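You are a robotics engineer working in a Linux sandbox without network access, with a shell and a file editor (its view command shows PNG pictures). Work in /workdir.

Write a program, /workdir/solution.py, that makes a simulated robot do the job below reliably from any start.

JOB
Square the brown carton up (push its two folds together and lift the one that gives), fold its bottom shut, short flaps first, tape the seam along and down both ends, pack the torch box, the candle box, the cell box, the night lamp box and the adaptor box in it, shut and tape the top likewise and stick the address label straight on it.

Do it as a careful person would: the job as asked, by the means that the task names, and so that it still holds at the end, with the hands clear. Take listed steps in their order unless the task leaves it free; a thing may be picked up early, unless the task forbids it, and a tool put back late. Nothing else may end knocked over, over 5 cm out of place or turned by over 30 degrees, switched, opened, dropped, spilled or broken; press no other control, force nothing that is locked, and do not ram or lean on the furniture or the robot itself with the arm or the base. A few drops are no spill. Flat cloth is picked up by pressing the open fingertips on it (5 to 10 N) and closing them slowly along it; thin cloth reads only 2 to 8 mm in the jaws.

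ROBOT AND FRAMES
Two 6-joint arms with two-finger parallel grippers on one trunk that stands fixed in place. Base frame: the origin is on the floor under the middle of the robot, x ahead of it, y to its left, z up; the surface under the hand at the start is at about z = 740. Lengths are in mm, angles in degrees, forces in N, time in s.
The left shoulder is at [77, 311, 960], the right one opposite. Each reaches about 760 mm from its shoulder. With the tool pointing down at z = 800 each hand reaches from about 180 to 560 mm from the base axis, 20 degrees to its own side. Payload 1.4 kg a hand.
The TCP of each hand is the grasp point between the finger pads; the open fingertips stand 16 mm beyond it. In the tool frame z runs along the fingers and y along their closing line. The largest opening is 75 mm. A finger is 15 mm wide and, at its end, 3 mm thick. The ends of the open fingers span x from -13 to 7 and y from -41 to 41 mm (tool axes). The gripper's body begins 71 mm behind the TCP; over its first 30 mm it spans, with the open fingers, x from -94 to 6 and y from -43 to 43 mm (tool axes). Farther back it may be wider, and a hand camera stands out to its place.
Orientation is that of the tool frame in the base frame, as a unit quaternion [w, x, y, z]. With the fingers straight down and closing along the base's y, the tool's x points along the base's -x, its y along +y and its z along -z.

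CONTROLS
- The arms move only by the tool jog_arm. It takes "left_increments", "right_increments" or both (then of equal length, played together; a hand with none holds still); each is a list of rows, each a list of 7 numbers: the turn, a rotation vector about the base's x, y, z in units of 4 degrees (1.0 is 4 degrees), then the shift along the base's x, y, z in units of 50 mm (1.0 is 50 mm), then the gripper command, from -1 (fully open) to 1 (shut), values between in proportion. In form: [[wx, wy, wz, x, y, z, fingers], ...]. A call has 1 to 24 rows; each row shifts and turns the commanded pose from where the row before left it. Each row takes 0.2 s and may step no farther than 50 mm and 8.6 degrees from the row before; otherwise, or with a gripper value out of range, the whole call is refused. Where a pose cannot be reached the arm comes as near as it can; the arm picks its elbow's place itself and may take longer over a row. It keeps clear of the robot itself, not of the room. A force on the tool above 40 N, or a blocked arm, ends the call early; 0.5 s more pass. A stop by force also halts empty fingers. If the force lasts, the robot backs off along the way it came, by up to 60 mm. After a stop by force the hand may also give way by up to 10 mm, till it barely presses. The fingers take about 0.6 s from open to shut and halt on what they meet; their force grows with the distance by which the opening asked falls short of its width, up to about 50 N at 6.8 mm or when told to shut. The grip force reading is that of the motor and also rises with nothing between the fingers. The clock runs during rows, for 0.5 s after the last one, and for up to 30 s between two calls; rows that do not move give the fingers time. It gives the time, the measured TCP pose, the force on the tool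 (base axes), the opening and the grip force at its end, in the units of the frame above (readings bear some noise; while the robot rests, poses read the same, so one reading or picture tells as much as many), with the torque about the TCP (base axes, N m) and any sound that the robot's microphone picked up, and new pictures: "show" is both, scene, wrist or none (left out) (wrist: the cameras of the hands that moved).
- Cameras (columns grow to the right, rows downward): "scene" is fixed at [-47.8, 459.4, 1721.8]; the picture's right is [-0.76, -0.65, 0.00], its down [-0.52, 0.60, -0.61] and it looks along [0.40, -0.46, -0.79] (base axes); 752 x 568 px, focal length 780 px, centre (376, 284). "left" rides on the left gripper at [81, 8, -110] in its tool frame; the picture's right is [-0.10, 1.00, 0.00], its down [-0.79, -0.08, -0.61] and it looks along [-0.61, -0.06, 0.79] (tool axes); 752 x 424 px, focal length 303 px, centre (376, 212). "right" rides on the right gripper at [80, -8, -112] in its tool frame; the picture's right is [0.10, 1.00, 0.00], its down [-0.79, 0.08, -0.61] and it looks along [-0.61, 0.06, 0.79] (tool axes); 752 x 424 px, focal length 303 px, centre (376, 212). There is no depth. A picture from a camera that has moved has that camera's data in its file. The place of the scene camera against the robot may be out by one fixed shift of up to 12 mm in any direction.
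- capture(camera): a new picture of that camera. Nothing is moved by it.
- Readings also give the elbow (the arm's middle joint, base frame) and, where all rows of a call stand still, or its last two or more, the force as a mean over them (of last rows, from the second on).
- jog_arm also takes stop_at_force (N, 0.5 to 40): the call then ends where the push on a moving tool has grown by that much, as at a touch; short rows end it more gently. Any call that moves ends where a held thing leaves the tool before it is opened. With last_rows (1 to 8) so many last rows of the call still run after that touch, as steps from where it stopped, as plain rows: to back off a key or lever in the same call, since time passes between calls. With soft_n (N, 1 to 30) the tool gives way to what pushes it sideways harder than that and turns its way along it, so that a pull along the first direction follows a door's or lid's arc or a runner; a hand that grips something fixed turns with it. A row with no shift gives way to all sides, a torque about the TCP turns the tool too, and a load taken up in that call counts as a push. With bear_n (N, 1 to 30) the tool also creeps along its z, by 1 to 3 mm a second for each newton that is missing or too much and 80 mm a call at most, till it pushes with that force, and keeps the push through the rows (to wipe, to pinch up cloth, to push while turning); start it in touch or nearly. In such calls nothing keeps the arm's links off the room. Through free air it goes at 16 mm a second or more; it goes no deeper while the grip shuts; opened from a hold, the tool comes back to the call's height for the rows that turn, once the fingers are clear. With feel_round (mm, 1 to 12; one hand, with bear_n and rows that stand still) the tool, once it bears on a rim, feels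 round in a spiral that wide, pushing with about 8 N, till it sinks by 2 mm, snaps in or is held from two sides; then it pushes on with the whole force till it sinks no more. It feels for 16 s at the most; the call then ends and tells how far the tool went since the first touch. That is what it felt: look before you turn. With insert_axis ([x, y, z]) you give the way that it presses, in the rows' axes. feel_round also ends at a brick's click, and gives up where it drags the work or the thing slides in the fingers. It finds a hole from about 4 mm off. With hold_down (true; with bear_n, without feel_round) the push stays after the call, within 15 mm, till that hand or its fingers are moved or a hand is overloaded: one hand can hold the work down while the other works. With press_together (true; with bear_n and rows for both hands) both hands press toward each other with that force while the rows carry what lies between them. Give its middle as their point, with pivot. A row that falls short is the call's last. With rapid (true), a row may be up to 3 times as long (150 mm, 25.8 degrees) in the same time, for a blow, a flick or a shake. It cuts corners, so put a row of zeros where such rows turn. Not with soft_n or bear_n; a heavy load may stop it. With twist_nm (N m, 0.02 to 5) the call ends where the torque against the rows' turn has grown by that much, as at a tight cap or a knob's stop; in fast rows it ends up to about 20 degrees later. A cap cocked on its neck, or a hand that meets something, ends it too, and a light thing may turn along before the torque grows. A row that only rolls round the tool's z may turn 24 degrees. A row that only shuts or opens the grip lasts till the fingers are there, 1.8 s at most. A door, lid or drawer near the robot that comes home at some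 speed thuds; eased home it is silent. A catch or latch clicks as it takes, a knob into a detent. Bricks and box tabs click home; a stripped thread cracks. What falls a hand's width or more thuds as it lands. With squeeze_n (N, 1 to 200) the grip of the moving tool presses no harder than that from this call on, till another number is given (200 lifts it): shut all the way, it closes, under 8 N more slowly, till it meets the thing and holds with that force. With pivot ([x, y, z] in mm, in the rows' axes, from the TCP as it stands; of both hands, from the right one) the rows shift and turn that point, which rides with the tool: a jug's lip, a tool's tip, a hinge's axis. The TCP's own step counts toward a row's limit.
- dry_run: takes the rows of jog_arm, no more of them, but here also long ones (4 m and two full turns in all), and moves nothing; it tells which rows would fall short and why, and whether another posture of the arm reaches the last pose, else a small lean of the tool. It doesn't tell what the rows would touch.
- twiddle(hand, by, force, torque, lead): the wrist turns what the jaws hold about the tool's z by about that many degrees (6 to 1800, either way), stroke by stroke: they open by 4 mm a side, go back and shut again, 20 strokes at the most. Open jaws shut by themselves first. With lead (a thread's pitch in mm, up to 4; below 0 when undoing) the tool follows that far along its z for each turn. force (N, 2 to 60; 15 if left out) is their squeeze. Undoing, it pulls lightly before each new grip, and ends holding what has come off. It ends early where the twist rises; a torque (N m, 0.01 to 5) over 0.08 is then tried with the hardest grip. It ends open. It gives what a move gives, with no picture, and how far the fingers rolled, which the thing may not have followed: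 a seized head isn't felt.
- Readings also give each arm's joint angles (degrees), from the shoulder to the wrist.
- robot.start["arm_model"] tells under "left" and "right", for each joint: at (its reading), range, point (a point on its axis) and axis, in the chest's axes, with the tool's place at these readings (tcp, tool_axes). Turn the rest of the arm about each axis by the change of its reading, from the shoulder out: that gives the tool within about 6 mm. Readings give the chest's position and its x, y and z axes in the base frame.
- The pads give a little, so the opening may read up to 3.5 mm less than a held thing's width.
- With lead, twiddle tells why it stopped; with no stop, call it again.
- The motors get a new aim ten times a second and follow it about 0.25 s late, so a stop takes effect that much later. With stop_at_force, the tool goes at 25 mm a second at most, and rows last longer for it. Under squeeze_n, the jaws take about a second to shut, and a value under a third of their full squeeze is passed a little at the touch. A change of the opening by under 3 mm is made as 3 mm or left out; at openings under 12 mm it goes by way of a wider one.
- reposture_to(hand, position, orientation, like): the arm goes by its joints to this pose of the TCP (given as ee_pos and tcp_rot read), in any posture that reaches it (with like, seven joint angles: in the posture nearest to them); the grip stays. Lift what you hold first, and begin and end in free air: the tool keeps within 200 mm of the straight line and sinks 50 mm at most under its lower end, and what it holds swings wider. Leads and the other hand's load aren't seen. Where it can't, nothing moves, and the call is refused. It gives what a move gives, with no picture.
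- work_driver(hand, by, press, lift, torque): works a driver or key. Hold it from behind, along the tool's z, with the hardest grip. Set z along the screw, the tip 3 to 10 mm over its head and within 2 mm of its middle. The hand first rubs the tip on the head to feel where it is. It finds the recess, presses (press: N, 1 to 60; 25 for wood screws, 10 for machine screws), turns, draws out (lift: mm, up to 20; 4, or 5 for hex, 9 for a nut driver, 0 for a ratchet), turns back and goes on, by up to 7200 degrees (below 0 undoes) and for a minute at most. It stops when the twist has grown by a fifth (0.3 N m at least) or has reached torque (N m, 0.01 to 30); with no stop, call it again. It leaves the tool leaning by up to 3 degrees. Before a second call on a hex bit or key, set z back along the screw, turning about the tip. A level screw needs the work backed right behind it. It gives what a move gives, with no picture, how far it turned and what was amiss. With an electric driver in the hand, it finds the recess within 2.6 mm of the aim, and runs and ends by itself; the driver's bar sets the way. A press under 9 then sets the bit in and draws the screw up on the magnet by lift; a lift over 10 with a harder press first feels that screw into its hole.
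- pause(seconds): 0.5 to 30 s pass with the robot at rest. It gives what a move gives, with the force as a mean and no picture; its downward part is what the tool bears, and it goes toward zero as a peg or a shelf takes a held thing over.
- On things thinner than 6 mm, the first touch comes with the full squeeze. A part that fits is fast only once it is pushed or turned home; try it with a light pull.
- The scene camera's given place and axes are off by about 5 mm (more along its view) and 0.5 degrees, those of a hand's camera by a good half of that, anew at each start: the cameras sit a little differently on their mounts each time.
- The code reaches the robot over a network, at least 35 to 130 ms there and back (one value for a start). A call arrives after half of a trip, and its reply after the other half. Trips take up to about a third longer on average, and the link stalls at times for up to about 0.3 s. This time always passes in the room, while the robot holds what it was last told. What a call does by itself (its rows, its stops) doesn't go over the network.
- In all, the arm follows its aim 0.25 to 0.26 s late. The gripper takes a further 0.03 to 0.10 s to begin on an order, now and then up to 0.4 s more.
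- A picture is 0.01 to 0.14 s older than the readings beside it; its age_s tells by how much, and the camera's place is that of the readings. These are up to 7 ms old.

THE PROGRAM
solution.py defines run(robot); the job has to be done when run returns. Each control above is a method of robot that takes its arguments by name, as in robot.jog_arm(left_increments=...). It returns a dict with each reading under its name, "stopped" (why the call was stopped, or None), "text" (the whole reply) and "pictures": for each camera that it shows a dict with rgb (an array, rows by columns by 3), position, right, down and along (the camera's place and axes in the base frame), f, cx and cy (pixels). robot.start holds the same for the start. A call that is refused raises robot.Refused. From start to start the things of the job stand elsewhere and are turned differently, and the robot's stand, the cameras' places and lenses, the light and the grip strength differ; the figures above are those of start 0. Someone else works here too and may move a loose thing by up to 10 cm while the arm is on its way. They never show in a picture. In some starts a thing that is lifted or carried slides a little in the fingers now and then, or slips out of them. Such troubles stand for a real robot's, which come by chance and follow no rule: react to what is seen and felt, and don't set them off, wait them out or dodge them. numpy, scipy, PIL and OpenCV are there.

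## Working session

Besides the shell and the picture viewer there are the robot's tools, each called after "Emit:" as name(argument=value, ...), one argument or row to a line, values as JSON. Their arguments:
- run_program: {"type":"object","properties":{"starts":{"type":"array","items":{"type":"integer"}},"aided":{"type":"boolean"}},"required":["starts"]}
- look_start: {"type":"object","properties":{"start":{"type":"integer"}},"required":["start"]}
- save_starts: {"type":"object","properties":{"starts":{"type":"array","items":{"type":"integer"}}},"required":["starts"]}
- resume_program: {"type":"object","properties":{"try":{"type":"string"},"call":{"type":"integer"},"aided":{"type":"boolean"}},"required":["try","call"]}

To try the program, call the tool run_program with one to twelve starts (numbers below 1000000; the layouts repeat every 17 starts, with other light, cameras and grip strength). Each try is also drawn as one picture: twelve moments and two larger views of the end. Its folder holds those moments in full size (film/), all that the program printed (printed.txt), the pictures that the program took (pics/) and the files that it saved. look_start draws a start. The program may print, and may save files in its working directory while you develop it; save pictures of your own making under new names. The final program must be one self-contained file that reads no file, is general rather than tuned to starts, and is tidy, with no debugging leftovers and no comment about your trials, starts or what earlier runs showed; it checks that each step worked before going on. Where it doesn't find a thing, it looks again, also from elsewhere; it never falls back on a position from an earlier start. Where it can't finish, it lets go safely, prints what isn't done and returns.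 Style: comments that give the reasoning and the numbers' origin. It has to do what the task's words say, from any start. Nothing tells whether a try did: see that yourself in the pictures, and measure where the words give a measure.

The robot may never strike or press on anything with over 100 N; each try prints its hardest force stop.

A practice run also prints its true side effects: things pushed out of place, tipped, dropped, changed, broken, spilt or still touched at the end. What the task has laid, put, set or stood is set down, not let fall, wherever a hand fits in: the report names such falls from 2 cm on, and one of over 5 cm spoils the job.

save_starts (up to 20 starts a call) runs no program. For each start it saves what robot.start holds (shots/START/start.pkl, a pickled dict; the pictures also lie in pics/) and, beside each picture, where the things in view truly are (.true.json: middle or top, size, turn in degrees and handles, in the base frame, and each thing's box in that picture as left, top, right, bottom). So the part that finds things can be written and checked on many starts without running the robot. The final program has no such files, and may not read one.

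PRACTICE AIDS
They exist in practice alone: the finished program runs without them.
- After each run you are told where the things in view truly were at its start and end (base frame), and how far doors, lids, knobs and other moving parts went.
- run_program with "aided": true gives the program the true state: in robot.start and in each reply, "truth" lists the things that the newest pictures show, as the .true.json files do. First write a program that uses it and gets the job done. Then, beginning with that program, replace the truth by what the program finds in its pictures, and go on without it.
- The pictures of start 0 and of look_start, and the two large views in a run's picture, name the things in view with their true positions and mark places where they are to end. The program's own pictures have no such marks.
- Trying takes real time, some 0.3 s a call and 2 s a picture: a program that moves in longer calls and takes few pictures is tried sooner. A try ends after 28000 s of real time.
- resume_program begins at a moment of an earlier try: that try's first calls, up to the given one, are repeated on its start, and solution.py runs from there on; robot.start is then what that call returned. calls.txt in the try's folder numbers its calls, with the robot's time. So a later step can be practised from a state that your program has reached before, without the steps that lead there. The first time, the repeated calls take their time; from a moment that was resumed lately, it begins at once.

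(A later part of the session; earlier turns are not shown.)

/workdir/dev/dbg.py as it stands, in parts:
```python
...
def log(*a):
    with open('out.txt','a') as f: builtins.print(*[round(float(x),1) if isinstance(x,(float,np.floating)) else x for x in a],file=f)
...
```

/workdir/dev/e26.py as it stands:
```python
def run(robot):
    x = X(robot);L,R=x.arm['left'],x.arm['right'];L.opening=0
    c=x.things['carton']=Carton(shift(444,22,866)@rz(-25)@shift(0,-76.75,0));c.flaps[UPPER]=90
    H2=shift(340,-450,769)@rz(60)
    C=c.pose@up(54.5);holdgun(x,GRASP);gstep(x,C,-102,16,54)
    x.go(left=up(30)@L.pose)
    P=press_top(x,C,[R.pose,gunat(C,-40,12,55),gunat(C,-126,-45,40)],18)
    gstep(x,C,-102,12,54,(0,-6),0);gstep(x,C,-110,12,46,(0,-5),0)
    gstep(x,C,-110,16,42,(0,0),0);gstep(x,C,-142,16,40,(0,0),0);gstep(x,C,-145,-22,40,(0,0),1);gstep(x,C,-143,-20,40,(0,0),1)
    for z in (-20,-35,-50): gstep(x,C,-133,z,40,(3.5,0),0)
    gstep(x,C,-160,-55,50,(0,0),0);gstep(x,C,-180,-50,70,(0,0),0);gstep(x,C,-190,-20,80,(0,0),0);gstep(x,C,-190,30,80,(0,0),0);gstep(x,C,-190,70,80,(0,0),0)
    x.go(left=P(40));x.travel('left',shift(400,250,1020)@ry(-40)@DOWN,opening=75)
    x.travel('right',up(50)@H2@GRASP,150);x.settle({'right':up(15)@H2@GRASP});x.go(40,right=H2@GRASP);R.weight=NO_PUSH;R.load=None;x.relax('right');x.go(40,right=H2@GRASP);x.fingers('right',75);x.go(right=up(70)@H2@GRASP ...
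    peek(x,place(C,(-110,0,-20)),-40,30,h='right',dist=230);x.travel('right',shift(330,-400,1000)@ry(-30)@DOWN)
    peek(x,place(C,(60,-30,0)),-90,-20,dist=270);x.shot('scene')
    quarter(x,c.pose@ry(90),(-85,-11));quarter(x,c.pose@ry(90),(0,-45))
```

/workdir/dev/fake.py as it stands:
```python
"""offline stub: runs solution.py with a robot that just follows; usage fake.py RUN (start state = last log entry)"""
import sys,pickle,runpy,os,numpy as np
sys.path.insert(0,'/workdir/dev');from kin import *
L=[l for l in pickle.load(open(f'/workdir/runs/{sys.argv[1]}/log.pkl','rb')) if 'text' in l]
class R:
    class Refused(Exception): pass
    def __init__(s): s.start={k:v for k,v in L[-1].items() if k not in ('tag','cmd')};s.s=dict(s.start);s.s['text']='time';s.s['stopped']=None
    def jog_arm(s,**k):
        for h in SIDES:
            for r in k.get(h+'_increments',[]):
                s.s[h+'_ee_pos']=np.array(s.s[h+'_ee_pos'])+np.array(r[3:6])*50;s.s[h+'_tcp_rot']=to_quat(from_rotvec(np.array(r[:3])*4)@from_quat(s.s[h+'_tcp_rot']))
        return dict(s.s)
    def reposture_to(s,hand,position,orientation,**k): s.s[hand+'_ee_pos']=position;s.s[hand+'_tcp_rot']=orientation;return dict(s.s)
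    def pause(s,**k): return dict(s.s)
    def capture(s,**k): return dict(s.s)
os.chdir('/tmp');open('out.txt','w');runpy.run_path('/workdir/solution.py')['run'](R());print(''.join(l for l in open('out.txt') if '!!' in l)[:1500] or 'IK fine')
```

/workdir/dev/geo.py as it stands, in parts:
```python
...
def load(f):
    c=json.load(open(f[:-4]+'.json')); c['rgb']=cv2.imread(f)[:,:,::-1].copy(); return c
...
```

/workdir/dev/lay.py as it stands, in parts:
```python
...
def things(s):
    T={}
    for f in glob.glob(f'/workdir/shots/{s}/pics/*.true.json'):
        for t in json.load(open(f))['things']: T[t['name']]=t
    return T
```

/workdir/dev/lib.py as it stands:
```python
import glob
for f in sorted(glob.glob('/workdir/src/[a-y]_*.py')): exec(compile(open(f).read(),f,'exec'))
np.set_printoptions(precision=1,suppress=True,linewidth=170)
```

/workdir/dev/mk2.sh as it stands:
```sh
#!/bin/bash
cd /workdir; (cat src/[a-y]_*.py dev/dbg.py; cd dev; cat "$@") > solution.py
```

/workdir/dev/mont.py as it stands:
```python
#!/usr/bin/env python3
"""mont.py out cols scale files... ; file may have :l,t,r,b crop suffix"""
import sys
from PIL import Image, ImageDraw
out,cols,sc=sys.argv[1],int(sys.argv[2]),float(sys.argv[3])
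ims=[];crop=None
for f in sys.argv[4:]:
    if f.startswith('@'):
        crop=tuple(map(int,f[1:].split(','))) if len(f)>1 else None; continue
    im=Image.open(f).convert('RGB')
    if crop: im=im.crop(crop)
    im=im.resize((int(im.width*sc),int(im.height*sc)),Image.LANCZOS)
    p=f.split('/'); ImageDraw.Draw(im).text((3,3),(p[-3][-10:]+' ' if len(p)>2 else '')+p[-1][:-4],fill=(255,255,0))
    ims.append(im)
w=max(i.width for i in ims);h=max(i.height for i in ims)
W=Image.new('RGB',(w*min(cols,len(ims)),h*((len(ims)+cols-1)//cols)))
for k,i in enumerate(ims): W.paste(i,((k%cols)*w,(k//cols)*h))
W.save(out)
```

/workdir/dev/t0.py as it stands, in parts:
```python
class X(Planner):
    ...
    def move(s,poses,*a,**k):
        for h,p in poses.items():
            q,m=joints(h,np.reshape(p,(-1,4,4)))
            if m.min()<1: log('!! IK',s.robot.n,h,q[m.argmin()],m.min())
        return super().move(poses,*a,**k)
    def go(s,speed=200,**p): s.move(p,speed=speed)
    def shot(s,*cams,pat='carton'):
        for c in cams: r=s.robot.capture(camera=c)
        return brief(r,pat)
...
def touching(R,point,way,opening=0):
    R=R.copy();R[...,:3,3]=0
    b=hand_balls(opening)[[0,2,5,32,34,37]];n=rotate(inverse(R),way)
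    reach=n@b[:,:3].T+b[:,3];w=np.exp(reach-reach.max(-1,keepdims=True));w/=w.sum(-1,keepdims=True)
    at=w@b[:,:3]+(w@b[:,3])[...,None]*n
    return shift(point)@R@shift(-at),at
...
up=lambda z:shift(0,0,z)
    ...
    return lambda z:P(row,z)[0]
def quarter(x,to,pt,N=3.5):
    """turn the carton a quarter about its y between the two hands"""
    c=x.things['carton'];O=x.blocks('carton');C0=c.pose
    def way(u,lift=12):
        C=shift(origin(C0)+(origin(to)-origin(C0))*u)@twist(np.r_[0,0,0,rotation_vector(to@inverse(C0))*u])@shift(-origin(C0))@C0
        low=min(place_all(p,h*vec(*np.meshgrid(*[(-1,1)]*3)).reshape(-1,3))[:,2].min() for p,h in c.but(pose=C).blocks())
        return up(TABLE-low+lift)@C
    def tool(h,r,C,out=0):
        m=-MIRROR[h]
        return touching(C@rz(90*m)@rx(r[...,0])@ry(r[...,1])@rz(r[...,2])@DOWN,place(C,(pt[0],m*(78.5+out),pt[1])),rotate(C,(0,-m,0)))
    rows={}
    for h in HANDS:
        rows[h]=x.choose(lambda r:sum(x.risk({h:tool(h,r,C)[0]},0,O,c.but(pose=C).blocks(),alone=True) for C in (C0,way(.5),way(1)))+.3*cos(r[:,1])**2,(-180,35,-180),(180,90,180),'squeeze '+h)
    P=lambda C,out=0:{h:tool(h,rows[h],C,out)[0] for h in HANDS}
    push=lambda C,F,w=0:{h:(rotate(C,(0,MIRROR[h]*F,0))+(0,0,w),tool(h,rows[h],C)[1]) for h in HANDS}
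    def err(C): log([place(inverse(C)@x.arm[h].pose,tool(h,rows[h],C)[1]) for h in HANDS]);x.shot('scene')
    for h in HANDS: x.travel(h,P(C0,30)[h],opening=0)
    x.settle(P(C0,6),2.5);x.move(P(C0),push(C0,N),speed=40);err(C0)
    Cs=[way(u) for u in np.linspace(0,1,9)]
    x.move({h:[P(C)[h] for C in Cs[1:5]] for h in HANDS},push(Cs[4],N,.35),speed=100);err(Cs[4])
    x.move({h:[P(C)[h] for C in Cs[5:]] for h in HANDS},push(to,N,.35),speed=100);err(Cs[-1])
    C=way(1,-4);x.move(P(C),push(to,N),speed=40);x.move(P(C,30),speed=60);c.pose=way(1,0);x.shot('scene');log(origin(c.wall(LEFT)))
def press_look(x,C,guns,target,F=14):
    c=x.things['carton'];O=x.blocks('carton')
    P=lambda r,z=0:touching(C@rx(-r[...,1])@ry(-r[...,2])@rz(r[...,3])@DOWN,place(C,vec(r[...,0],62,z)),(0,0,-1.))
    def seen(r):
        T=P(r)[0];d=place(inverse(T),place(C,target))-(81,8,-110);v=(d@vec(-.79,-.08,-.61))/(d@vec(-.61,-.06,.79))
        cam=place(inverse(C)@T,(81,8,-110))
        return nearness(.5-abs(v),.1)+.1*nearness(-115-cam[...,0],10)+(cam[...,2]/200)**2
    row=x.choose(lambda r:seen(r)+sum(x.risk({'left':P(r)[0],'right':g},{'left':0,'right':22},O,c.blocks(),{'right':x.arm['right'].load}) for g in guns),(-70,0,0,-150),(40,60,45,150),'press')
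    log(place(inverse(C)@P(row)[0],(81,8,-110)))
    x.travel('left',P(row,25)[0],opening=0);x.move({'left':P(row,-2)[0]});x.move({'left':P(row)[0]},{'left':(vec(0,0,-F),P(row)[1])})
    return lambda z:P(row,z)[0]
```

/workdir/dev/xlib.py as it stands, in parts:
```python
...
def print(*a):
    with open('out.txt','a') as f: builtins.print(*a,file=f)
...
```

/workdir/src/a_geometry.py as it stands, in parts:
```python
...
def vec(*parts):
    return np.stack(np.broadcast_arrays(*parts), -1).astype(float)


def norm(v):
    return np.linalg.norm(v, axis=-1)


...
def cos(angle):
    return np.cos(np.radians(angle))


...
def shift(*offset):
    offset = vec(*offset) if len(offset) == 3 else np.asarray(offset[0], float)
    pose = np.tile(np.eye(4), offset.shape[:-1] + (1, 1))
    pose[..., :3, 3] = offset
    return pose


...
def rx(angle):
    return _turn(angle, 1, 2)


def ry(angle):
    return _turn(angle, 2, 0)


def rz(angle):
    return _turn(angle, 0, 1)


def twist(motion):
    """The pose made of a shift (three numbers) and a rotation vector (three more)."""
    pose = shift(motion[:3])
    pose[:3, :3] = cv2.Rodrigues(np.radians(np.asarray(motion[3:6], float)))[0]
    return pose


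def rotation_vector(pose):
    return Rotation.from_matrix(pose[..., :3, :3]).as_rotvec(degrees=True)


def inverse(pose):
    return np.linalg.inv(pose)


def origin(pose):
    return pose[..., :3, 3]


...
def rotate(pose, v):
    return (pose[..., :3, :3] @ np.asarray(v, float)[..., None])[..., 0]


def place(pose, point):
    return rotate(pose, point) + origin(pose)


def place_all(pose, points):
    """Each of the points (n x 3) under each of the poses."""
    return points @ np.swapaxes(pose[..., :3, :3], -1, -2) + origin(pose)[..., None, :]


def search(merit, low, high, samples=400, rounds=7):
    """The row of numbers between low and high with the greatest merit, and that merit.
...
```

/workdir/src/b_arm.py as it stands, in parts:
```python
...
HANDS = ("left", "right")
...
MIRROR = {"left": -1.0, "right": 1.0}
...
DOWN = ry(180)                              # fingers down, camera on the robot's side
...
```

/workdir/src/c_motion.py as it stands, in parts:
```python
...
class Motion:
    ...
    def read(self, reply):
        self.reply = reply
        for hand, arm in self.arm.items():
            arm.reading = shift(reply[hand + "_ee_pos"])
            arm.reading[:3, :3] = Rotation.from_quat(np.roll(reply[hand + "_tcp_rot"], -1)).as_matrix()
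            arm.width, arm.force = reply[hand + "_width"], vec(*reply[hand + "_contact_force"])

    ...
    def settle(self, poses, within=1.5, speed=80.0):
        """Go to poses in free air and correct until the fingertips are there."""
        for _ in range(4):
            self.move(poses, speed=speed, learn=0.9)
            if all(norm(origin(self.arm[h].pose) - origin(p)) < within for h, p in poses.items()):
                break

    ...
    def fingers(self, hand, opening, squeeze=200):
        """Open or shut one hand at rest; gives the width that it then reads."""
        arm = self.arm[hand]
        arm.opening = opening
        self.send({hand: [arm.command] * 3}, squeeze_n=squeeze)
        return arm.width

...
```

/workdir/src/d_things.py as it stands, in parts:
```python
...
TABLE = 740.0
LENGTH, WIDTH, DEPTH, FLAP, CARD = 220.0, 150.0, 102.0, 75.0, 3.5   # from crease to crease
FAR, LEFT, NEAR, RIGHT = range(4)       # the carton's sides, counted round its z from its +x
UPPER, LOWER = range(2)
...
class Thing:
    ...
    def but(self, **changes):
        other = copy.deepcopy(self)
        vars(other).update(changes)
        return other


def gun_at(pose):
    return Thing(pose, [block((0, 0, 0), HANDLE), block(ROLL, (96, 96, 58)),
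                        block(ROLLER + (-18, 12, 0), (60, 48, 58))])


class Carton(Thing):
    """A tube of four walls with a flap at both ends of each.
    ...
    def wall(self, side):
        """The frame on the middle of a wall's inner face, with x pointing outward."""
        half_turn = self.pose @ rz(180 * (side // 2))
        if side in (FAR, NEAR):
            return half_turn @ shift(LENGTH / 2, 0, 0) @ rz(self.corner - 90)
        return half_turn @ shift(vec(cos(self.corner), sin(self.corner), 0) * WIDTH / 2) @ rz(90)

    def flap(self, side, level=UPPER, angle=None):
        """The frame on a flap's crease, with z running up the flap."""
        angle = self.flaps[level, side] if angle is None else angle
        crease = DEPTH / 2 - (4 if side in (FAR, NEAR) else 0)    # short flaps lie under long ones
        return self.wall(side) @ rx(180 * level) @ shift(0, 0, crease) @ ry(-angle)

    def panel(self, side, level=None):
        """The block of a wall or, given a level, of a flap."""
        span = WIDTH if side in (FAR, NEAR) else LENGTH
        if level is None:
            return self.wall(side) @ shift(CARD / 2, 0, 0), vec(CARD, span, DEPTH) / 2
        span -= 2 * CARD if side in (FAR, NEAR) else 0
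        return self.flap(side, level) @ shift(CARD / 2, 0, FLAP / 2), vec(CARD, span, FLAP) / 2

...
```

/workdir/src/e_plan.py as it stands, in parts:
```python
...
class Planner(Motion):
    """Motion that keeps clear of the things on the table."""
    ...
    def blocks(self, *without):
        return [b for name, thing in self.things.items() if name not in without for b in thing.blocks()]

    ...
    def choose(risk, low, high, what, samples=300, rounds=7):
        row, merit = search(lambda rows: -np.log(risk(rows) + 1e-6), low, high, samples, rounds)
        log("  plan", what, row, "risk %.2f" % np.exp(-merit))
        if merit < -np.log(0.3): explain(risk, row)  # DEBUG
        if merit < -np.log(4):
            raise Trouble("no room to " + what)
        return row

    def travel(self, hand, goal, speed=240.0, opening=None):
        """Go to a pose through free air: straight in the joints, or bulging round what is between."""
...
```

```bash
cd /workdir && python - <<'E'
s=open('/workdir/dev/t0.py').read()
a=s.index('def quarter');b=s.index('def press_look')
s=s[:a]+s[b:]+'''def cway(c,C0,to,u,lift=12):
    C=shift(origin(C0)+(origin(to)-origin(C0))*u)@twist(np.r_[0,0,0,rotation_vector(to@inverse(C0))*u])@shift(-origin(C0))@C0
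    low=min(place_all(p,h*vec(*np.meshgrid(*[(-1,1)]*3)).reshape(-1,3))[:,2].min() for p,h in c.but(pose=C).blocks())
    return up(TABLE-low+lift)@C
def quarter(x,to,pt,N=3.5):
    """turn the carton a quarter about its y between the two hands"""
    c=x.things['carton'];O=x.blocks('carton');C0=c.pose;way=lambda u,lift=12:cway(c,C0,to,u,lift)
    def tool(h,r,C,out=0):
        m=-MIRROR[h];u=norm(rotation_vector(C@inverse(C0)))/90
        return touching(C0@ry(r[...,3]*u)@rz(90*m)@rx(r[...,0])@ry(r[...,1])@rz(r[...,2]+r[...,4]*u*m)@DOWN,place(C,(pt[0],m*(78.5+out),pt[1])),rotate(C,(0,-m,0)))
    rows={}
    for h in HANDS:
        rows[h]=x.choose(lambda r:sum(x.risk({h:tool(h,r,C)[0]},0,O,c.but(pose=C).blocks(),alone=True) for C in (C0,way(.5),way(1)))+.2*cos(r[:,1])**2+.03*((r[:,3]+r[:,4]-90)/90)**2,(-180,35,-180,-30,-30),(180,90,180,90,90),'squeeze '+h,800,9)
    P=lambda C,out=0:{h:tool(h,rows[h],C,out)[0] for h in HANDS}
    push=lambda C,F,w=0:{h:(rotate(C,(0,MIRROR[h]*F,0))+(0,0,w),tool(h,rows[h],C)[1]) for h in HANDS}
    def err(C): log([place(inverse(C)@x.arm[h].pose,tool(h,rows[h],C)[1]) for h in HANDS],origin(c.but(pose=C).wall(LEFT)));x.shot('scene')
    for h in HANDS: x.travel(h,P(C0,30)[h],opening=0)
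    x.settle(P(C0,6),2.5);x.move(P(C0),push(C0,N),speed=40);err(C0)
    Cs=[way(u) for u in np.linspace(0,1,9)]
    x.move({h:[P(C)[h] for C in Cs[1:5]] for h in HANDS},push(Cs[4],N,.35),speed=100);err(Cs[4])
    x.move({h:[P(C)[h] for C in Cs[5:]] for h in HANDS},push(to,N,.35),speed=100);err(Cs[-1])
    C=way(1,-4);x.move(P(C),push(to,N),speed=40);x.move(P(C,30),speed=60);c.pose=way(1,0);x.shot('scene');log(origin(c.wall(LEFT)))
def carry(x,h,side,level,to):
    c=x.things['carton'];O=x.blocks('carton');C0=c.pose;way=lambda u,lift=12:cway(c,C0,to,u,lift)
    def tool(r,C,out=0): return c.but(pose=C).flap(side,level)@shift(CARD/2,r[...,0],FLAP-12)@rx(r[...,1])@rz(90+180*np.round(r[...,2]))@shift(0,0,out)@DOWN
    def risk(r):
        t=x.risk({h:tool(r,C0)},40,O+c.blocks([(side,level)]),[c.panel(side,level)])
        for C in (way(.5),way(1,0)):
            k=c.but(pose=C);t=t+x.risk({h:tool(r,C)},30,O+k.blocks([(side,level)]),[k.panel(side,level)])
        return t+.02*(r[:,0]/100)**2+.02*(r[:,1]/60)**2
    r=x.choose(risk,(-90,-70,0),(90,70,1),'carry')
    x.travel(h,tool(r,C0,70),opening=50);x.settle({h:tool(r,C0)},3);log(x.fingers(h,0))
    x.move({h:[tool(r,way(u)) for u in np.linspace(0,1,9)]},speed=120);x.shot('scene');x.move({h:tool(r,way(1,-1))},speed=40);x.fingers(h,40);c.pose=way(1,0)
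    x.go(**{h:tool(r,c.pose,70)});x.shot('scene');log(origin(c.wall(LEFT)))
'''
open('/workdir/dev/t0.py','w').write(s)
E
sed -i 's/quarter(x,c.pose@ry(90),(0,-45))/x.travel("right",shift(330,-400,1000)@ry(-30)@DOWN);carry(x,"left",LEFT,LOWER,shift(-20,40,0)@c.pose@ry(90))/' dev/e26.py
dev/mk2.sh t0.py e26.py; python dev/fake.py 030_start5 2>&1 | tail -1; grep -E 'plan|why' /tmp/out.txt | tail -9
```

```text
<run_path>.Trouble: no room to carry
  plan move the arm [ -6.4 -10.2  -8.8  -7.   -4.3  12.1] risk 0.04
  plan peek [22.4 20. ] risk 0.00
  plan move the arm [-3.2 -2.2 -5.  -0.9  2.8 -2.3] risk 0.01
  plan peek [-25.6  20. ] risk 0.00
  plan squeeze left [ -18.9   64.6 -126.9   -8.1   89.2] risk 0.04
  plan squeeze right [-50.9  62.6 166.9 -24.4  90. ] risk 0.05
  plan move the arm [ -6.8   1.6 -12.9  -9.1  -3.4  -8.5] risk 0.03
  plan carry [53.5 16.3  0.6] risk 95.04
     why | joint-10 palm-11 arm0 | | joint-12
```

```bash
cd /workdir && cat >> dev/t0.py <<'E'
def half(x,pt=(-15,-42),N=3.5):
    c=x.things['carton'];O=x.blocks('carton');C0=c.pose;A=shift(pt[0],0,pt[1])
    def way(t,lift):
        C=C0@A@ry(t)@inverse(A)
        low=min(place_all(p,h*vec(*np.meshgrid(*[(-1,1)]*3)).reshape(-1,3))[:,2].min() for p,h in c.but(pose=C).blocks())
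        return up(TABLE-low+lift)@C
    def tool(h,r,t,lift,out=0):
        m=-MIRROR[h];C=way(t,lift)
        return touching(C0@rz(90*m)@rx(r[...,0])@ry(r[...,1])@rz(r[...,2]+r[...,3]*t/180*m)@DOWN,place(C,(pt[0],m*(78.5+out),pt[1])),rotate(C,(0,-m,0)))
    rows={}
    for h in HANDS:
        rows[h]=x.choose(lambda r:sum(x.risk({h:tool(h,r,t,l)[0]},0,O,c.but(pose=way(t,l)).blocks(),alone=True) for t,l in ((0,0),(60,15),(120,15),(180,0)))+.2*cos(r[:,1])**2+.2*(r[:,3]/180-1)**2,(-180,35,-180,90),(180,90,180,180),'squeeze '+h,800,9)
    P=lambda *a:{h:tool(h,rows[h],*a)[0] for h in HANDS}
    def go(steps,w,speed=100):
        x.move({h:[P(*a)[h] for a in steps] for h in HANDS},{h:(rotate(C0,(0,MIRROR[h]*N,w)),tool(h,rows[h],*steps[-1])[1]) for h in HANDS},speed=speed)
        C=way(*steps[-1]);log(steps[-1],[place(inverse(C)@x.arm[h].pose,tool(h,rows[h],*steps[-1])[1]) for h in HANDS],origin(c.but(pose=C).wall(LEFT)));x.shot('scene')
    for h in HANDS: x.travel(h,P(0,0,30)[h],opening=0)
    x.settle(P(0,0,6),2.5);go([(0,0)],0,40);go([(0,20),(15,20),(30,20),(45,20)],.35);go([(70,20),(90,40)],.35);go([(115,15),(150,15)],.35);go([(165,15),(180,15)],.35);go([(180,-4)],0,40)
    x.move(P(180,0,30),speed=60);c.pose=way(180,0);x.shot('scene','left','right')
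E
sed -i 's/^    quarter.*/    half(x)/' dev/e26.py
dev/mk2.sh t0.py e26.py; python dev/fake.py 030_start5 2>&1 | tail -1; grep -E 'plan|why' /tmp/out.txt | tail -4
```

```text
IK fine
  plan peek [-25.6  20. ] risk 0.00
  plan squeeze left [ -18.9   62.4 -170.4  172.6] risk 0.05
  plan squeeze right [ -30.8   66.1 -161.   103.6] risk 0.08
  plan move the arm [ -0.   -7.5 -13.9 -22.1   1.7 -16.6] risk 0.07
```

Emit:
resume_program(
  try="030_start5",
  call=158,
  aided=true,
)

```text
start 5: the program ran to its end; ended at 352 s after 56 calls; force stops 0; side effects: none; picture: runs/032_start5/film.png
truly, at the start (base frame, mm): brown carton middle [410.0, 35.0, 742.0], turned -90.0 degrees; torch box middle [402.0, 399.0, 759.0], turned -8.0 degrees; brown carton inside top [365.0, 35.0, 818.0], turned -90.0 degrees; candle box middle [284.0, 288.0, 755.0], turned 93.0 degrees; cell box middle [648.0, 256.0, 752.0], turned -21.0 degrees; night lamp box middle [490.0, 240.0, 760.0], turned -4.0 degrees; adaptor box middle [606.0, 55.0, 760.0], turned -100.0 degrees; address label middle [630.0, -210.0, 815.0], turned -90.0 degrees; brown carton back bottom flap middle [321.0, -115.0, 751.0], turned to 0.0 degrees (shut 90.0, open 0.0); brown carton front bottom flap middle [321.0, 35.0, 742.0], turned to 0.0 degrees (shut 90.0, open 0.0); brown carton left bottom flap middle [325.0, 70.0, 748.0], turned to 0.0 degrees (shut 90.0, open 0.0); brown carton back wall middle [410.0, -115.0, 751.0], turned to 178.0 degrees (shut 90.0, open 0.0); brown carton left wall middle [410.0, 70.0, 748.0], turned to 2.0 degrees (shut 90.0, open 0.0); brown carton back top flap middle [499.0, -115.0, 751.0], turned to 0.0 degrees (shut 90.0, open 0.0); brown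 carton front top flap middle [499.0, 35.0, 742.0], turned to 0.0 degrees (shut 90.0, open 0.0); brown carton left top flap middle [495.0, 70.0, 748.0], turned to 0.0 degrees (shut 90.0, open 0.0)
truly, at the end (base frame, mm): brown carton middle [447.0, 19.0, 866.0], turned 154.0 degrees; torch box middle [402.0, 399.0, 759.0], turned -8.0 degrees; brown carton inside top [414.0, -50.0, 911.0], turned 154.0 degrees; candle box middle [284.0, 288.0, 755.0], turned 93.0 degrees; cell box middle [648.0, 256.0, 752.0], turned -21.0 degrees; night lamp box middle [490.0, 240.0, 760.0], turned -4.0 degrees; adaptor box middle [606.0, 55.0, 760.0], turned -100.0 degrees; address label middle [630.0, -210.0, 815.0], turned -90.0 degrees; brown carton back wall middle [376.0, -118.0, 866.0], turned to 92.0 degrees (shut 90.0, open 0.0); brown carton front top flap middle [447.0, 18.0, 778.0], turned to 1.1 degrees (shut 90.0, open 0.0); brown carton back top flap middle [376.0, -117.0, 778.0], turned to 0.9 degrees (shut 90.0, open 0.0); brown carton back bottom flap middle [393.0, -83.0, 917.0], turned to 90.4 degrees (shut 90.0, open 0.0); brown carton front bottom flap middle [431.0, -16.0, 917.0], turned to 90.1 degrees (shut 90.0, open 0.0); brown carton right bottom flap middle [344.0, -19.0, 910.0], turned to 94.5 degrees (shut 90.0, open 0.0); brown carton right wall middle [311.0, -1.0, 866.0], turned to 88.0 degrees (shut 90.0, open 0.0); brown carton right top flap middle [311.0, -1.0, 782.0], turned to 0.0 degrees (shut 90.0, open 0.0)
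truly, parts that move: brown carton back bottom flap turns from 90 (shut) to 0 (open) degrees: 0 at the start, 0 to 90.5 on the way, 90.4 at the end; brown carton front bottom flap turns from 90 (shut) to 0 (open) degrees: 0 at the start, 0 to 90.2 on the way, 90.1 at the end; brown carton left bottom flap turns from 90 (shut) to 0 (open) degrees: 0 at the start, 0 to 0 on the way, 0 at the end; brown carton back wall turns from 90 (shut) to 0 (open) degrees: 178 at the start, 92 to 178 on the way, 92 at the end; brown carton left wall turns from 90 (shut) to 0 (open) degrees: 2 at the start, 2 to 2 on the way, 2 at the end; brown carton back top flap turns from 90 (shut) to 0 (open) degrees: 0 at the start, 0 to 1 on the way, 0.9 at the end; brown carton front top flap turns from 90 (shut) to 0 (open) degrees: 0 at the start, 0 to 1.5 on the way, 1.1 at the end; brown carton left top flap turns from 90 (shut) to 0 (open) degrees: 0 at the start, 0 to 0 on the way, 0 at the end
```

```bash
cd /workdir && cut -c1-150 runs/032_start5/out.txt | grep -v plan; python dev/mont.py /tmp/m.png 4 0.45 runs/032_start5/pics/[1-9]*.png
```

```text
3 (-102, 16, 54) roller [-101.2    1.8   17.8] phi 54 ax [ 0.3 -0.5] F [ 1.   0.2 -6. ] 21.8
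8 (-102, 12, 54) roller [-101.2    0.9   14.9] phi 54 ax [-0.1 -0.3] F [0.  0.4 4.8] 21.8
9 (-110, 12, 46) roller [-107.5   -1.5   14.2] phi 46 ax [-0.3  0.4] F [1.7 0.6 3. ] 21.8
10 (-110, 16, 42) roller [-110.4   -1.6   17.2] phi 42 ax [-0.2  0.6] F [ 0.7  1.5 -3. ] 21.8
11 (-142, 16, 40) roller [-142.3   -4.5    9.3] phi 40 ax [-0.4  1.4] F [ 0.9 -1.2 -3.3] 21.8
12 (-145, -22, 40) roller [-145.    -3.1  -25.7] phi 40 ax [-0.5  0.9] F [ 0.6 -0.4 -1.8] 21.8
13 (-143, -20, 40) roller [-144.5    1.1  -16.9] phi 40 ax [ 0.2 -0.6] F [-2.   2.  -5.1] 21.8
  >> 14 heard: rip
14 (-133, -20, 40) roller [-129.2   -1.8  -19.3] phi 39 ax [-0.6  0. ] F [-6.3  0.9 -2. ] 21.8
15 (-133, -35, 40) roller [-129.8    0.8  -32.2] phi 40 ax [-0.5 -0.3] F [-4.8 -1.3 -3.7] 21.8
16 (-133, -50, 40) roller [-130.7    0.2  -47.1] phi 39 ax [-0.3 -0. ] F [-4.5 -0.9 -0.7] 21.8
17 (-160, -55, 50) roller [-159.4   -0.5  -56.3] phi 50 ax [0.1 0. ] F [-0.3 -0.4 -6.4] 21.8
18 (-180, -50, 70) roller [-180.5   -1.3  -51.9] phi 70 ax [0.3 0.2] F [-1.5 -1.3 -5.2] 21.8
19 (-190, -20, 80) roller [-189.    -1.3  -21.6] phi 80 ax [-0.   0.2] F [-0.7 -0.4 -6.3] 21.8
20 (-190, 30, 80) roller [-190.5   -0.4   28.7] phi 80 ax [0.2 0. ] F [ 0.1 -0.2 -6.5] 21.8
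  >> 21 heard: snap
21 (-190, 70, 80) roller [-188.1    0.3   65.2] phi 80 ax [-0.1  0.2] F [ 1.3 -1.5 -8.7] 21.8
   T brown carton:[443, 17, 866] yaw 158.0 tilt 90 bbf=90.4 btf=1.0 fbf=90.2 ftf=1.3 rbf=94.6 rw=88.0
   T brown carton:[443, 17, 866] yaw 158.0 tilt 90 bbf=90.4 btf=1.0 fbf=90.2 rbf=94.6 rw=88.0 red tape gun:[373, -353, 769] yaw 60.0 tilt 0
   T brown carton:[443, 17, 866] yaw 158.0 tilt 90 bbf=90.4 btf=1.0 fbf=90.2 rbf=94.6 rw=88.0
(0, 0) [array([-16.6,  75.8, -40.5]), array([-14.6, -78. , -41.7])] [443.3  20.4 866. ]
   T brown carton:[444, 19, 866] yaw 158.0 tilt 90 bbf=90.4 btf=1.0 fbf=90.2 ftf=1.3 rbf=94.6 rw=88.0
(45, 20) [array([-17. ,  77.7, -38.7]), array([-16. , -76.9, -41.5])] [466.2   9.7 926.9]
   T brown carton:[446, 20, 866] yaw 156.0 tilt 90 bbf=90.4 btf=1.0 fbf=90.2 ftf=1.2 rbf=94.6 rw=88.0
(90, 40) [array([-18.7,  78.1, -42.4]), array([-16.4, -76.6, -44.5])] [467.7   9.  893.5]
   T brown carton:[448, 18, 866] yaw 154.0 tilt 90 bbf=90.4 btf=1.0 fbf=90.1 ftf=1.2 rbf=94.5 rw=88.0
(150, 15) [array([-14.6,  78.2, -43.5]), array([-14.3, -77.2, -43.5])] [436.9  23.4 857.2]
   T brown carton:[447, 18, 866] yaw 154.0 tilt 90 bbf=90.4 btf=1.0 fbf=90.1 ftf=1.2 rbf=94.5 rw=88.0
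(180, 15) [array([-16. ,  78. , -45.5]), array([-13.3, -77.1, -43.4])] [416.1  33.1 809.5]
   T brown carton:[447, 18, 866] yaw 154.0 tilt 90 bbf=90.4 btf=1.0 fbf=90.1 ftf=1.1 rbf=94.5 rw=88.0
(180, -4) [array([-15.7,  78.7, -46. ]), array([-13.7, -76.9, -45. ])] [416.1  33.1 790.5]
   T brown carton:[447, 19, 866] yaw 154.0 tilt 90 bbf=90.4 btf=0.9 fbf=90.1 ftf=1.1 rbf=94.5 rw=88.0
   T brown carton:[447, 19, 866] yaw 154.0 tilt 90 bbf=90.4 btf=0.9 fbf=90.1 ftf=1.1 rbf=94.5 rw=88.0
```

View /tmp/m.png

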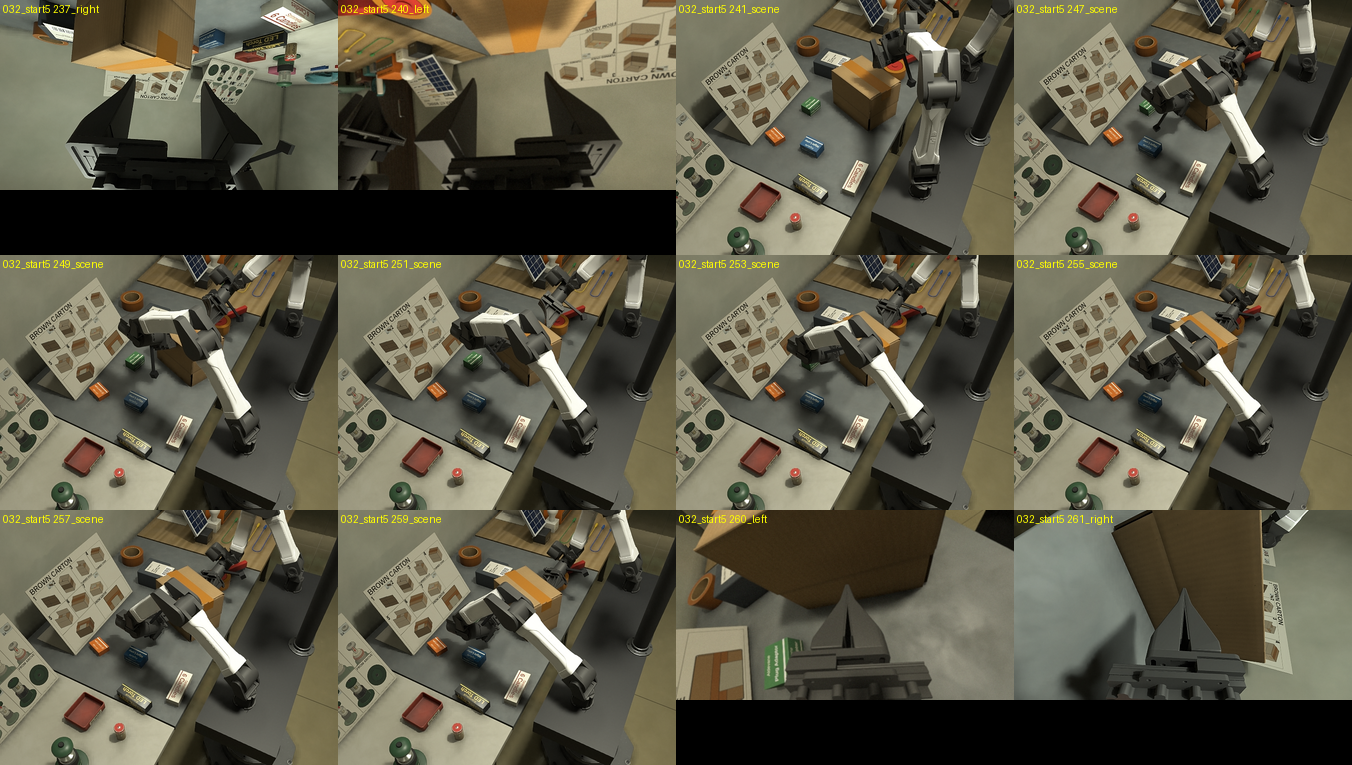

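```bash
cd /workdir
tail -32 runs/029_start5/out.txt | cut -c1-170; python - <<'E'
import pickle,numpy as np
for r in ('015','024'):
  L=pickle.load(open(f'/workdir/runs/{r}_start5/log.pkl','rb'))
  for l in L:
    for h in ('left','right'):
      if h+'_width' in l and 2<l[h+'_width']<4 and l[h+'_finger_force']>10: print(r,h,l['time'],l[h+'_ee_pos'],l[h+'_contact_force'],l[h+'_moment'])
E
grep -n capture runs/032_start5/calls.txt | tail -13 | head -4
```

```text
37 (-126, -12, 56) roller [-58.3 -34.6  10.1] phi 46 ax [-6.9  2.3] F [-1.4  1.1  0.7] 0.0
38 (-126, -30, 56) roller [-58.4 -38.8  -8.6] phi 46 ax [-6.8  3.1] F [-0.7  1.5  1.1] 0.0
39 (-126, -48, 56) roller [-57.8 -39.5 -25.6] phi 46 ax [-6.9  2.9] F [-0.5  1.1  1. ] 0.0
40 (-145, -50, 60) roller [-128.7   -5.6  -44.8] phi 57 ax [-2.2 -0.2] F [ 0.3  0.3 -2.7] 0.0
41 (-160, -35, 66) roller [-147.3   -0.3  -31. ] phi 64 ax [-1.7 -0.7] F [-0.3  0.2 -1.5] 0.0
42 (-170, -10, 72) roller [-158.2    3.1   -8.3] phi 70 ax [-1.4 -0.6] F [-0.4 -2.  -3.7] 0.0
43 (-170, 40, 75) roller [-159.7    4.8   41. ] phi 74 ax [-1.5 -0.7] F [-0.3 -0.   0.1] 0.0
  plan move the arm [ -9.2  -9.7 -12.8  -0.5 -16.7  12.2] risk 0.08
  plan peek [22.4 20. ] risk 0.00
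  plan move the arm [-3.5 -5.5 -5.3  1.9 -0.2 -2.3] risk 0.01
   T brown carton:[433, 20, 866] yaw 156.0 tilt 90 bbf=53.2 btf=1.9 fbf=53.3 rbf=94.5 rw=87.6
  plan peek [-24.2  20. ] risk 0.00
   T brown carton:[432, 20, 866] yaw 156.0 tilt 90 bbf=53.2 fbf=53.2 lbf=88.7 lw=87.9 rbf=94.5 rw=87.9
   T brown carton:[432, 20, 866] yaw 156.0 tilt 90 bbf=53.2 fbf=53.2 lbf=88.7 lw=87.9 rbf=94.5 rw=87.9
  plan squeeze left [-87.6  56.4] risk 0.18
  plan squeeze right [-155.6  129.3] risk 0.06
  plan move the arm [-11.8  -4.8  -5.3  -6.   -9.7   2.8] risk 0.04
   T brown carton:[435, 24, 866] yaw 155.0 tilt 90 bbf=53.2 btf=1.1 fbf=53.1 lbf=88.8 lw=87.4 rbf=94.5
   T brown carton:[410, 32, 866] yaw 160.0 tilt 90 bbf=52.8 btf=1.9 fbf=52.5 ftf=4.0 lbf=88.4 lw=91.6 rbf=93.9
[array([-51.4,  73.8,  12. ]), array([-15.7, -79.9,   0.4])]
   T brown carton:[412, 33, 866] yaw 159.0 tilt 90 bbf=52.8 btf=1.1 fbf=52.5 lbf=88.4 lw=91.5 rbf=93.9
[443.3  20.4 853.5]
  plan squeeze left [-174.6   55.5] risk 0.05
  plan squeeze right [-64.  126.5] risk 0.30
     why | joint5 | |
  plan move the arm [ -2.   -6.5  -5.8 -10.6  -4.7   7.2] risk 0.02
  plan move the arm [ -7.5 -12.5  -2.8 -12.3   6.    0.2] risk 0.06
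   T brown carton:[413, 34, 866] yaw 154.0 tilt 90 bbf=52.8 btf=1.1 fbf=52.5 ftf=1.2 lbf=87.2 lw=89.9 rbf=93.9
   T brown carton:[345, 67, 866] yaw 165.0 tilt 72 bbf=52.6 btf=1.0 fbf=52.5 lbf=88.8 ltf=2.3 lw=87.4
[array([ 5.5, 74.9,  4.7]), array([-10.5, -65.3, -24.2])]
   T brown carton:[328, 54, 866] yaw 167.0 tilt 90 bbf=52.6 ftf=2.0 lbf=88.2 ltf=1.4 lw=88.5
[443.3  20.4 794.5]
015 right 52.9 [303.1, 3.2, 928.4] [-0.8, 1.2, -1.5] [0.12, -0.16, -0.08]
015 right 54.5 [320.1, 2.0, 1013.4] [1.4, 2.0, -2.2] [-0.04, 0.07, 0.03]
015 right 58.5 [411.4, -159.7, 1048.7] [-3.6, -1.8, -4.5] [-0.03, -0.05, 0.0]
015 right 60.9 [415.6, -157.1, 986.4] [0.8, -0.8, 1.2] [-0.03, -0.03, 0.03]
148:148 255.0 s capture
190:190 322.9 s capture
193:193 328.1 s capture
194:194 328.2 s capture
```

```bash
cd /workdir && cat > dev/fs.py <<'E'
exec(open('dev/lib.py').read());exec(open('dev/t0.py').read())
np.set_printoptions(precision=1,suppress=True,linewidth=200)
x=Planner.__new__(Planner)
C00=shift(412,-47,866)@rz(-25);c=Carton(C00);c.flaps[UPPER]=90
for name,R in (('far',ry(90)),('near',ry(-90)),('right',rx(90)),('left',rx(-90))):
 for ds in (0,60):
  mid=cway(c,C00,C00@shift(ds,0,0)@R,1,0);to=C00@R@R
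  for h in HANDS:
    o=[]
    for side in range(4):
        level=LOWER;way=lambda u,lift=12:cway(c,mid,to,u,lift);Cs=[c.but(pose=C) for C in (mid,way(.5),way(1,0))]
        def tool(r,k): return k.flap(side,level)@shift(CARD/2,r[...,0],FLAP-12)@rx(r[...,1])@rz(90+180*np.round(r[...,2]))@DOWN
        risk=lambda r:sum(x.risk({h:tool(r,k)},30,k.blocks([(side,level)]),[k.panel(side,level)],alone=True) for k in Cs)
        w=90 if side%2 else 55
        r,m=search(lambda r:-np.log(risk(r)+1e-6),(-w,-70,0),(w,70,1),200,3)
        o+=[side,r[:2].round(),'%.2f'%min(99,np.exp(-m))] if m>-1 else []
    print(name,ds,h,*o)
E
time python dev/fs.py
```

```text
far 0 left
far 0 right 2 [31. 27.] 0.02
far 60 left
far 60 right 2 [30. 21.] 0.01 3 [-21. -15.] 0.11
near 0 left
near 0 right 0 [-22. -69.] 0.35
near 60 left
near 60 right 0 [-25. -70.] 0.56
right 0 left 1 [ 7. 31.] 0.03 2 [  1. -16.] 2.33
right 0 right
right 60 left 1 [-17.  34.] 0.01 2 [ -6. -18.] 2.41
right 60 right
left 0 left 3 [ -4. -58.] 2.17
left 0 right
left 60 left 3 [  9. -63.] 0.08
left 60 right
real	0m5.372s
user	0m4.946s
sys	0m0.239s
```

```bash
cd /workdir
python - <<'E'
s=open('/workdir/dev/t0.py').read()
a=s.index('def quarter');b=s.index('def carry');d=s.index('def half')
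s=s[:a]+s[b:d].replace('(-90,-70,0),(90,70,1)','(-55,-70,0),(55,70,1)')+'''def quarter(x,pt=(-90,15),N=4):
    c=x.things['carton'];O=x.blocks('carton');C0=c.pose;A=shift(110,0,-126)
    def way(t,lift=0): return up(lift)@C0@shift(-np.interp(t,(0,65),(0,100)),0,0)@A@ry(t)@inverse(A)
    def tool(h,r,t,lift=0,out=0):
        m=-MIRROR[h];f=np.round(r[...,3]);at=vec(0,37.5*m*(1-2*f),16)
        R=C0@ry(r[...,0]+r[...,2]*t/90)@rx(-m*r[...,1])@rz(180*f)@DOWN;R[...,:3,3]=place(way(t,lift),(pt[0],m*(78.5+out),pt[1]))
        return R@shift(-at),at
    rows={}
    for h in HANDS:
        rows[h]=x.choose(lambda r:sum(x.risk({h:tool(h,r,t,0,12)[0]},75,O+c.but(pose=way(t)).blocks(),alone=True) for t in (0,45,90))+.1*(r[:,1]/30)**2+.1*(r[:,2]/90-1)**2,(-80,10,0,0),(0,45,90,1),'squeeze '+h,800,9)
    P=lambda *a:{h:tool(h,rows[h],*a)[0] for h in HANDS}
    def go(steps,w,speed=80):
        x.move({h:[P(*a)[h] for a in steps] for h in HANDS},{h:(rotate(C0,(0,MIRROR[h]*N,w)),tool(h,rows[h],0)[1]) for h in HANDS},speed=speed)
        C=way(*steps[-1]);log(steps[-1],[place(inverse(C)@x.arm[h].pose,tool(h,rows[h],0)[1]) for h in HANDS],origin(c.but(pose=C).wall(LEFT)));x.shot('scene')
    for h in HANDS: x.travel(h,P(0,30,20)[h],opening=75)
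    x.settle(P(0,0,10),2.5);go([(0,0)],0,40);go([(10,0),(20,0)],.3,40);go([(35,5),(50,10),(65,10)],.5);go([(75,0),(90,-3)],0,50)
    x.move(P(90,0,15),speed=60);x.move(P(90,50,25),speed=150);c.pose=way(90);x.shot('scene')
'''
open('/workdir/dev/t0.py','w').write(s)
E
cat > dev/e27.py <<'E'
def run(robot):
    x = X(robot);L,R=x.arm['left'],x.arm['right']
    c=x.things['carton']=Carton(shift(443,17,866)@rz(-22)@shift(0,-76.75,0));c.flaps[UPPER]=90;C0=c.pose
    x.things['gun']=gun_at(shift(338,-441,769)@rz(60))
    quarter(x);x.travel('left',shift(400,250,1020)@ry(-40)@DOWN,opening=75)
    carry(x,'right',NEAR,LOWER,shift(0,30,0)@C0@ry(180))
E
dev/mk2.sh t0.py e27.py; python dev/fake.py 032_start5 2>&1 | tail -1; grep -E 'plan|why' /tmp/out.txt
```

```text
  plan squeeze left [-54.9  38.   13.9   0. ] risk 0.27
  plan squeeze right [-12.5  41.9  16.7   0.2] risk 0.29
  plan move the arm [ -1.6  -7.  -12.7   2.7   1.1   8.2] risk 0.03
  plan move the arm [-10.2 -17.1  -3.3  16.2  -9.7  -2.9] risk 0.07
  plan carry [32.9 26.3  0.4] risk 0.03
  plan move the arm [  2.2  -6.1  -7.4  -7.8  -3.4 -16.7] risk 0.03
```

Emit:
resume_program(
  try="032_start5",
  call=194,
  aided=true,
)

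```text
start 5: the program ran to its end; ended at 370 s after 28 calls; force stops 0; side effects: none; picture: runs/033_start5/film.png
truly, at the start (base frame, mm): brown carton middle [410.0, 35.0, 742.0], turned -90.0 degrees; torch box middle [402.0, 399.0, 759.0], turned -8.0 degrees; brown carton inside top [365.0, 35.0, 818.0], turned -90.0 degrees; candle box middle [284.0, 288.0, 755.0], turned 93.0 degrees; cell box middle [648.0, 256.0, 752.0], turned -21.0 degrees; night lamp box middle [490.0, 240.0, 760.0], turned -4.0 degrees; adaptor box middle [606.0, 55.0, 760.0], turned -100.0 degrees; address label middle [630.0, -210.0, 815.0], turned -90.0 degrees; brown carton back bottom flap middle [321.0, -115.0, 751.0], turned to 0.0 degrees (shut 90.0, open 0.0); brown carton front bottom flap middle [321.0, 35.0, 742.0], turned to 0.0 degrees (shut 90.0, open 0.0); brown carton left bottom flap middle [325.0, 70.0, 748.0], turned to 0.0 degrees (shut 90.0, open 0.0); brown carton back wall middle [410.0, -115.0, 751.0], turned to 178.0 degrees (shut 90.0, open 0.0); brown carton left wall middle [410.0, 70.0, 748.0], turned to 2.0 degrees (shut 90.0, open 0.0); brown carton back top flap middle [499.0, -115.0, 751.0], turned to 0.0 degrees (shut 90.0, open 0.0); brown carton front top flap middle [499.0, 35.0, 742.0], turned to 0.0 degrees (shut 90.0, open 0.0); brown carton left top flap middle [495.0, 70.0, 748.0], turned to 0.0 degrees (shut 90.0, open 0.0)
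truly, at the end (base frame, mm): brown carton middle [442.0, 52.0, 792.0], turned -24.0 degrees; torch box middle [402.0, 399.0, 759.0], turned -8.0 degrees; candle box middle [284.0, 288.0, 755.0], turned 93.0 degrees; cell box middle [648.0, 256.0, 752.0], turned -21.0 degrees; night lamp box middle [490.0, 240.0, 760.0], turned -4.0 degrees; adaptor box middle [606.0, 55.0, 760.0], turned -100.0 degrees; address label middle [630.0, -210.0, 815.0], turned -90.0 degrees; brown carton right top flap middle [514.0, -65.0, 877.0], turned to 0.3 degrees (shut 90.0, open 0.0); brown carton front top flap middle [442.0, 51.0, 881.0], turned to 0.9 degrees (shut 90.0, open 0.0); brown carton back top flap middle [384.0, -90.0, 881.0], turned to 0.9 degrees (shut 90.0, open 0.0); brown carton right wall middle [515.0, -66.0, 792.0], turned to 88.0 degrees (shut 90.0, open 0.0); brown carton back wall middle [383.0, -91.0, 792.0], turned to 92.0 degrees (shut 90.0, open 0.0); brown carton right bottom flap middle [479.0, -51.0, 747.0], turned to 91.7 degrees (shut 90.0, open 0.0); brown carton left top flap middle [311.0, 26.0, 877.0], turned to 0.8 degrees (shut 90.0, open 0.0); brown carton back bottom flap middle [399.0, -56.0, 742.0], turned to 90.3 degrees (shut 90.0, open 0.0); brown carton front bottom flap middle [426.0, 17.0, 742.0], turned to 90.1 degrees (shut 90.0, open 0.0)
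truly, parts that move: brown carton back bottom flap turns from 90 (shut) to 0 (open) degrees: 0 at the start, 0 to 90.5 on the way, 90.3 at the end; brown carton front bottom flap turns from 90 (shut) to 0 (open) degrees: 0 at the start, 0 to 90.2 on the way, 90.1 at the end; brown carton left bottom flap turns from 90 (shut) to 0 (open) degrees: 0 at the start, 0 to 90.5 on the way, 90.1 at the end; brown carton back wall turns from 90 (shut) to 0 (open) degrees: 178 at the start, 92 to 178 on the way, 92 at the end; brown carton left wall turns from 90 (shut) to 0 (open) degrees: 2 at the start, 2 to 88 on the way, 88 at the end; brown carton back top flap turns from 90 (shut) to 0 (open) degrees: 0 at the start, 0 to 0.9 on the way, 0.9 at the end; brown carton front top flap turns from 90 (shut) to 0 (open) degrees: 0 at the start, 0 to 1.5 on the way, 0.9 at the end; brown carton left top flap turns from 90 (shut) to 0 (open) degrees: 0 at the start, 0 to 0.8 on the way, 0.8 at the end
```

```bash
cd /workdir && cut -c1-150 runs/033_start5/out.txt | grep -v 'plan move'; python dev/mont.py /tmp/m.png 4 0.8 @250,0,650,330 runs/033_start5/pics/[1-9]*.png
```

```text
  plan squeeze left [-54.9  38.   13.9   0. ] risk 0.27
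  plan squeeze right [-12.5  41.9  16.7   0.2] risk 0.29
(0, 0) [array([-91. ,  76.3,  14.9]), array([-88.2, -75. ,  17.7])] [442.3  15.4 866. ]
   T brown carton:[444, 15, 866] yaw 158.0 tilt 90 bbf=90.4 fbf=90.2 ftf=0.9 rbf=94.6 rw=88.0
(20, 0) [array([-90. ,  76. ,  15.3]), array([-89.2, -76.3,  14.5])] [459.9   8.3 896. ]
   T brown carton:[462, 6, 895] yaw 157.0 tilt 91 bbf=90.4 fbf=90.1 ftf=0.9 rbf=94.6 rw=88.0
(65, 10) [array([-92.2,  76.2,  18.2]), array([-88.9, -76.9,  13.7])] [514.4 -13.7 902.9]
   T brown carton:[490, -5, 898] yaw 154.0 tilt 89 bbf=90.4 btf=0.9 fbf=90.1 ftf=0.9 lbf=90.5 rw=88.0
(90, -3) [array([-102.9,   74.8,   17.4]), array([-91.2, -78.4,  12. ])] [568.4 -35.6 847. ]
   T brown carton:[565, -33, 854] yaw -89.0 tilt 91 bbf=90.4 btf=0.9 fbf=90.1 ftf=0.9 ltf=0.5 lw=88.0 rw=88.0
!! IK 14 left [23.  62.8 13.8 61.9 52.7  1. ] -9.3
   T brown carton:[565, -33, 854] yaw -111.0 tilt 92 bbf=90.4 btf=0.9 fbf=90.1 ftf=0.9 ltf=0.5 lw=88.0 rw=88.0
  plan carry [32.9 26.3  0.4] risk 0.03
2.6
   T brown carton:[447, 50, 803] yaw -24.0 tilt 91 bbf=90.3 btf=0.9 fbf=90.1 ftf=0.9 lbf=90.2 ltf=0.8 rbf=91.8 rtf=-3.3
   T brown carton:[442, 52, 792] yaw -24.0 tilt 90 bbf=90.3 btf=0.9 fbf=90.1 ftf=0.9 ltf=0.8 rbf=91.7 rw=88.0
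[442.3  45.4 794.5]
```

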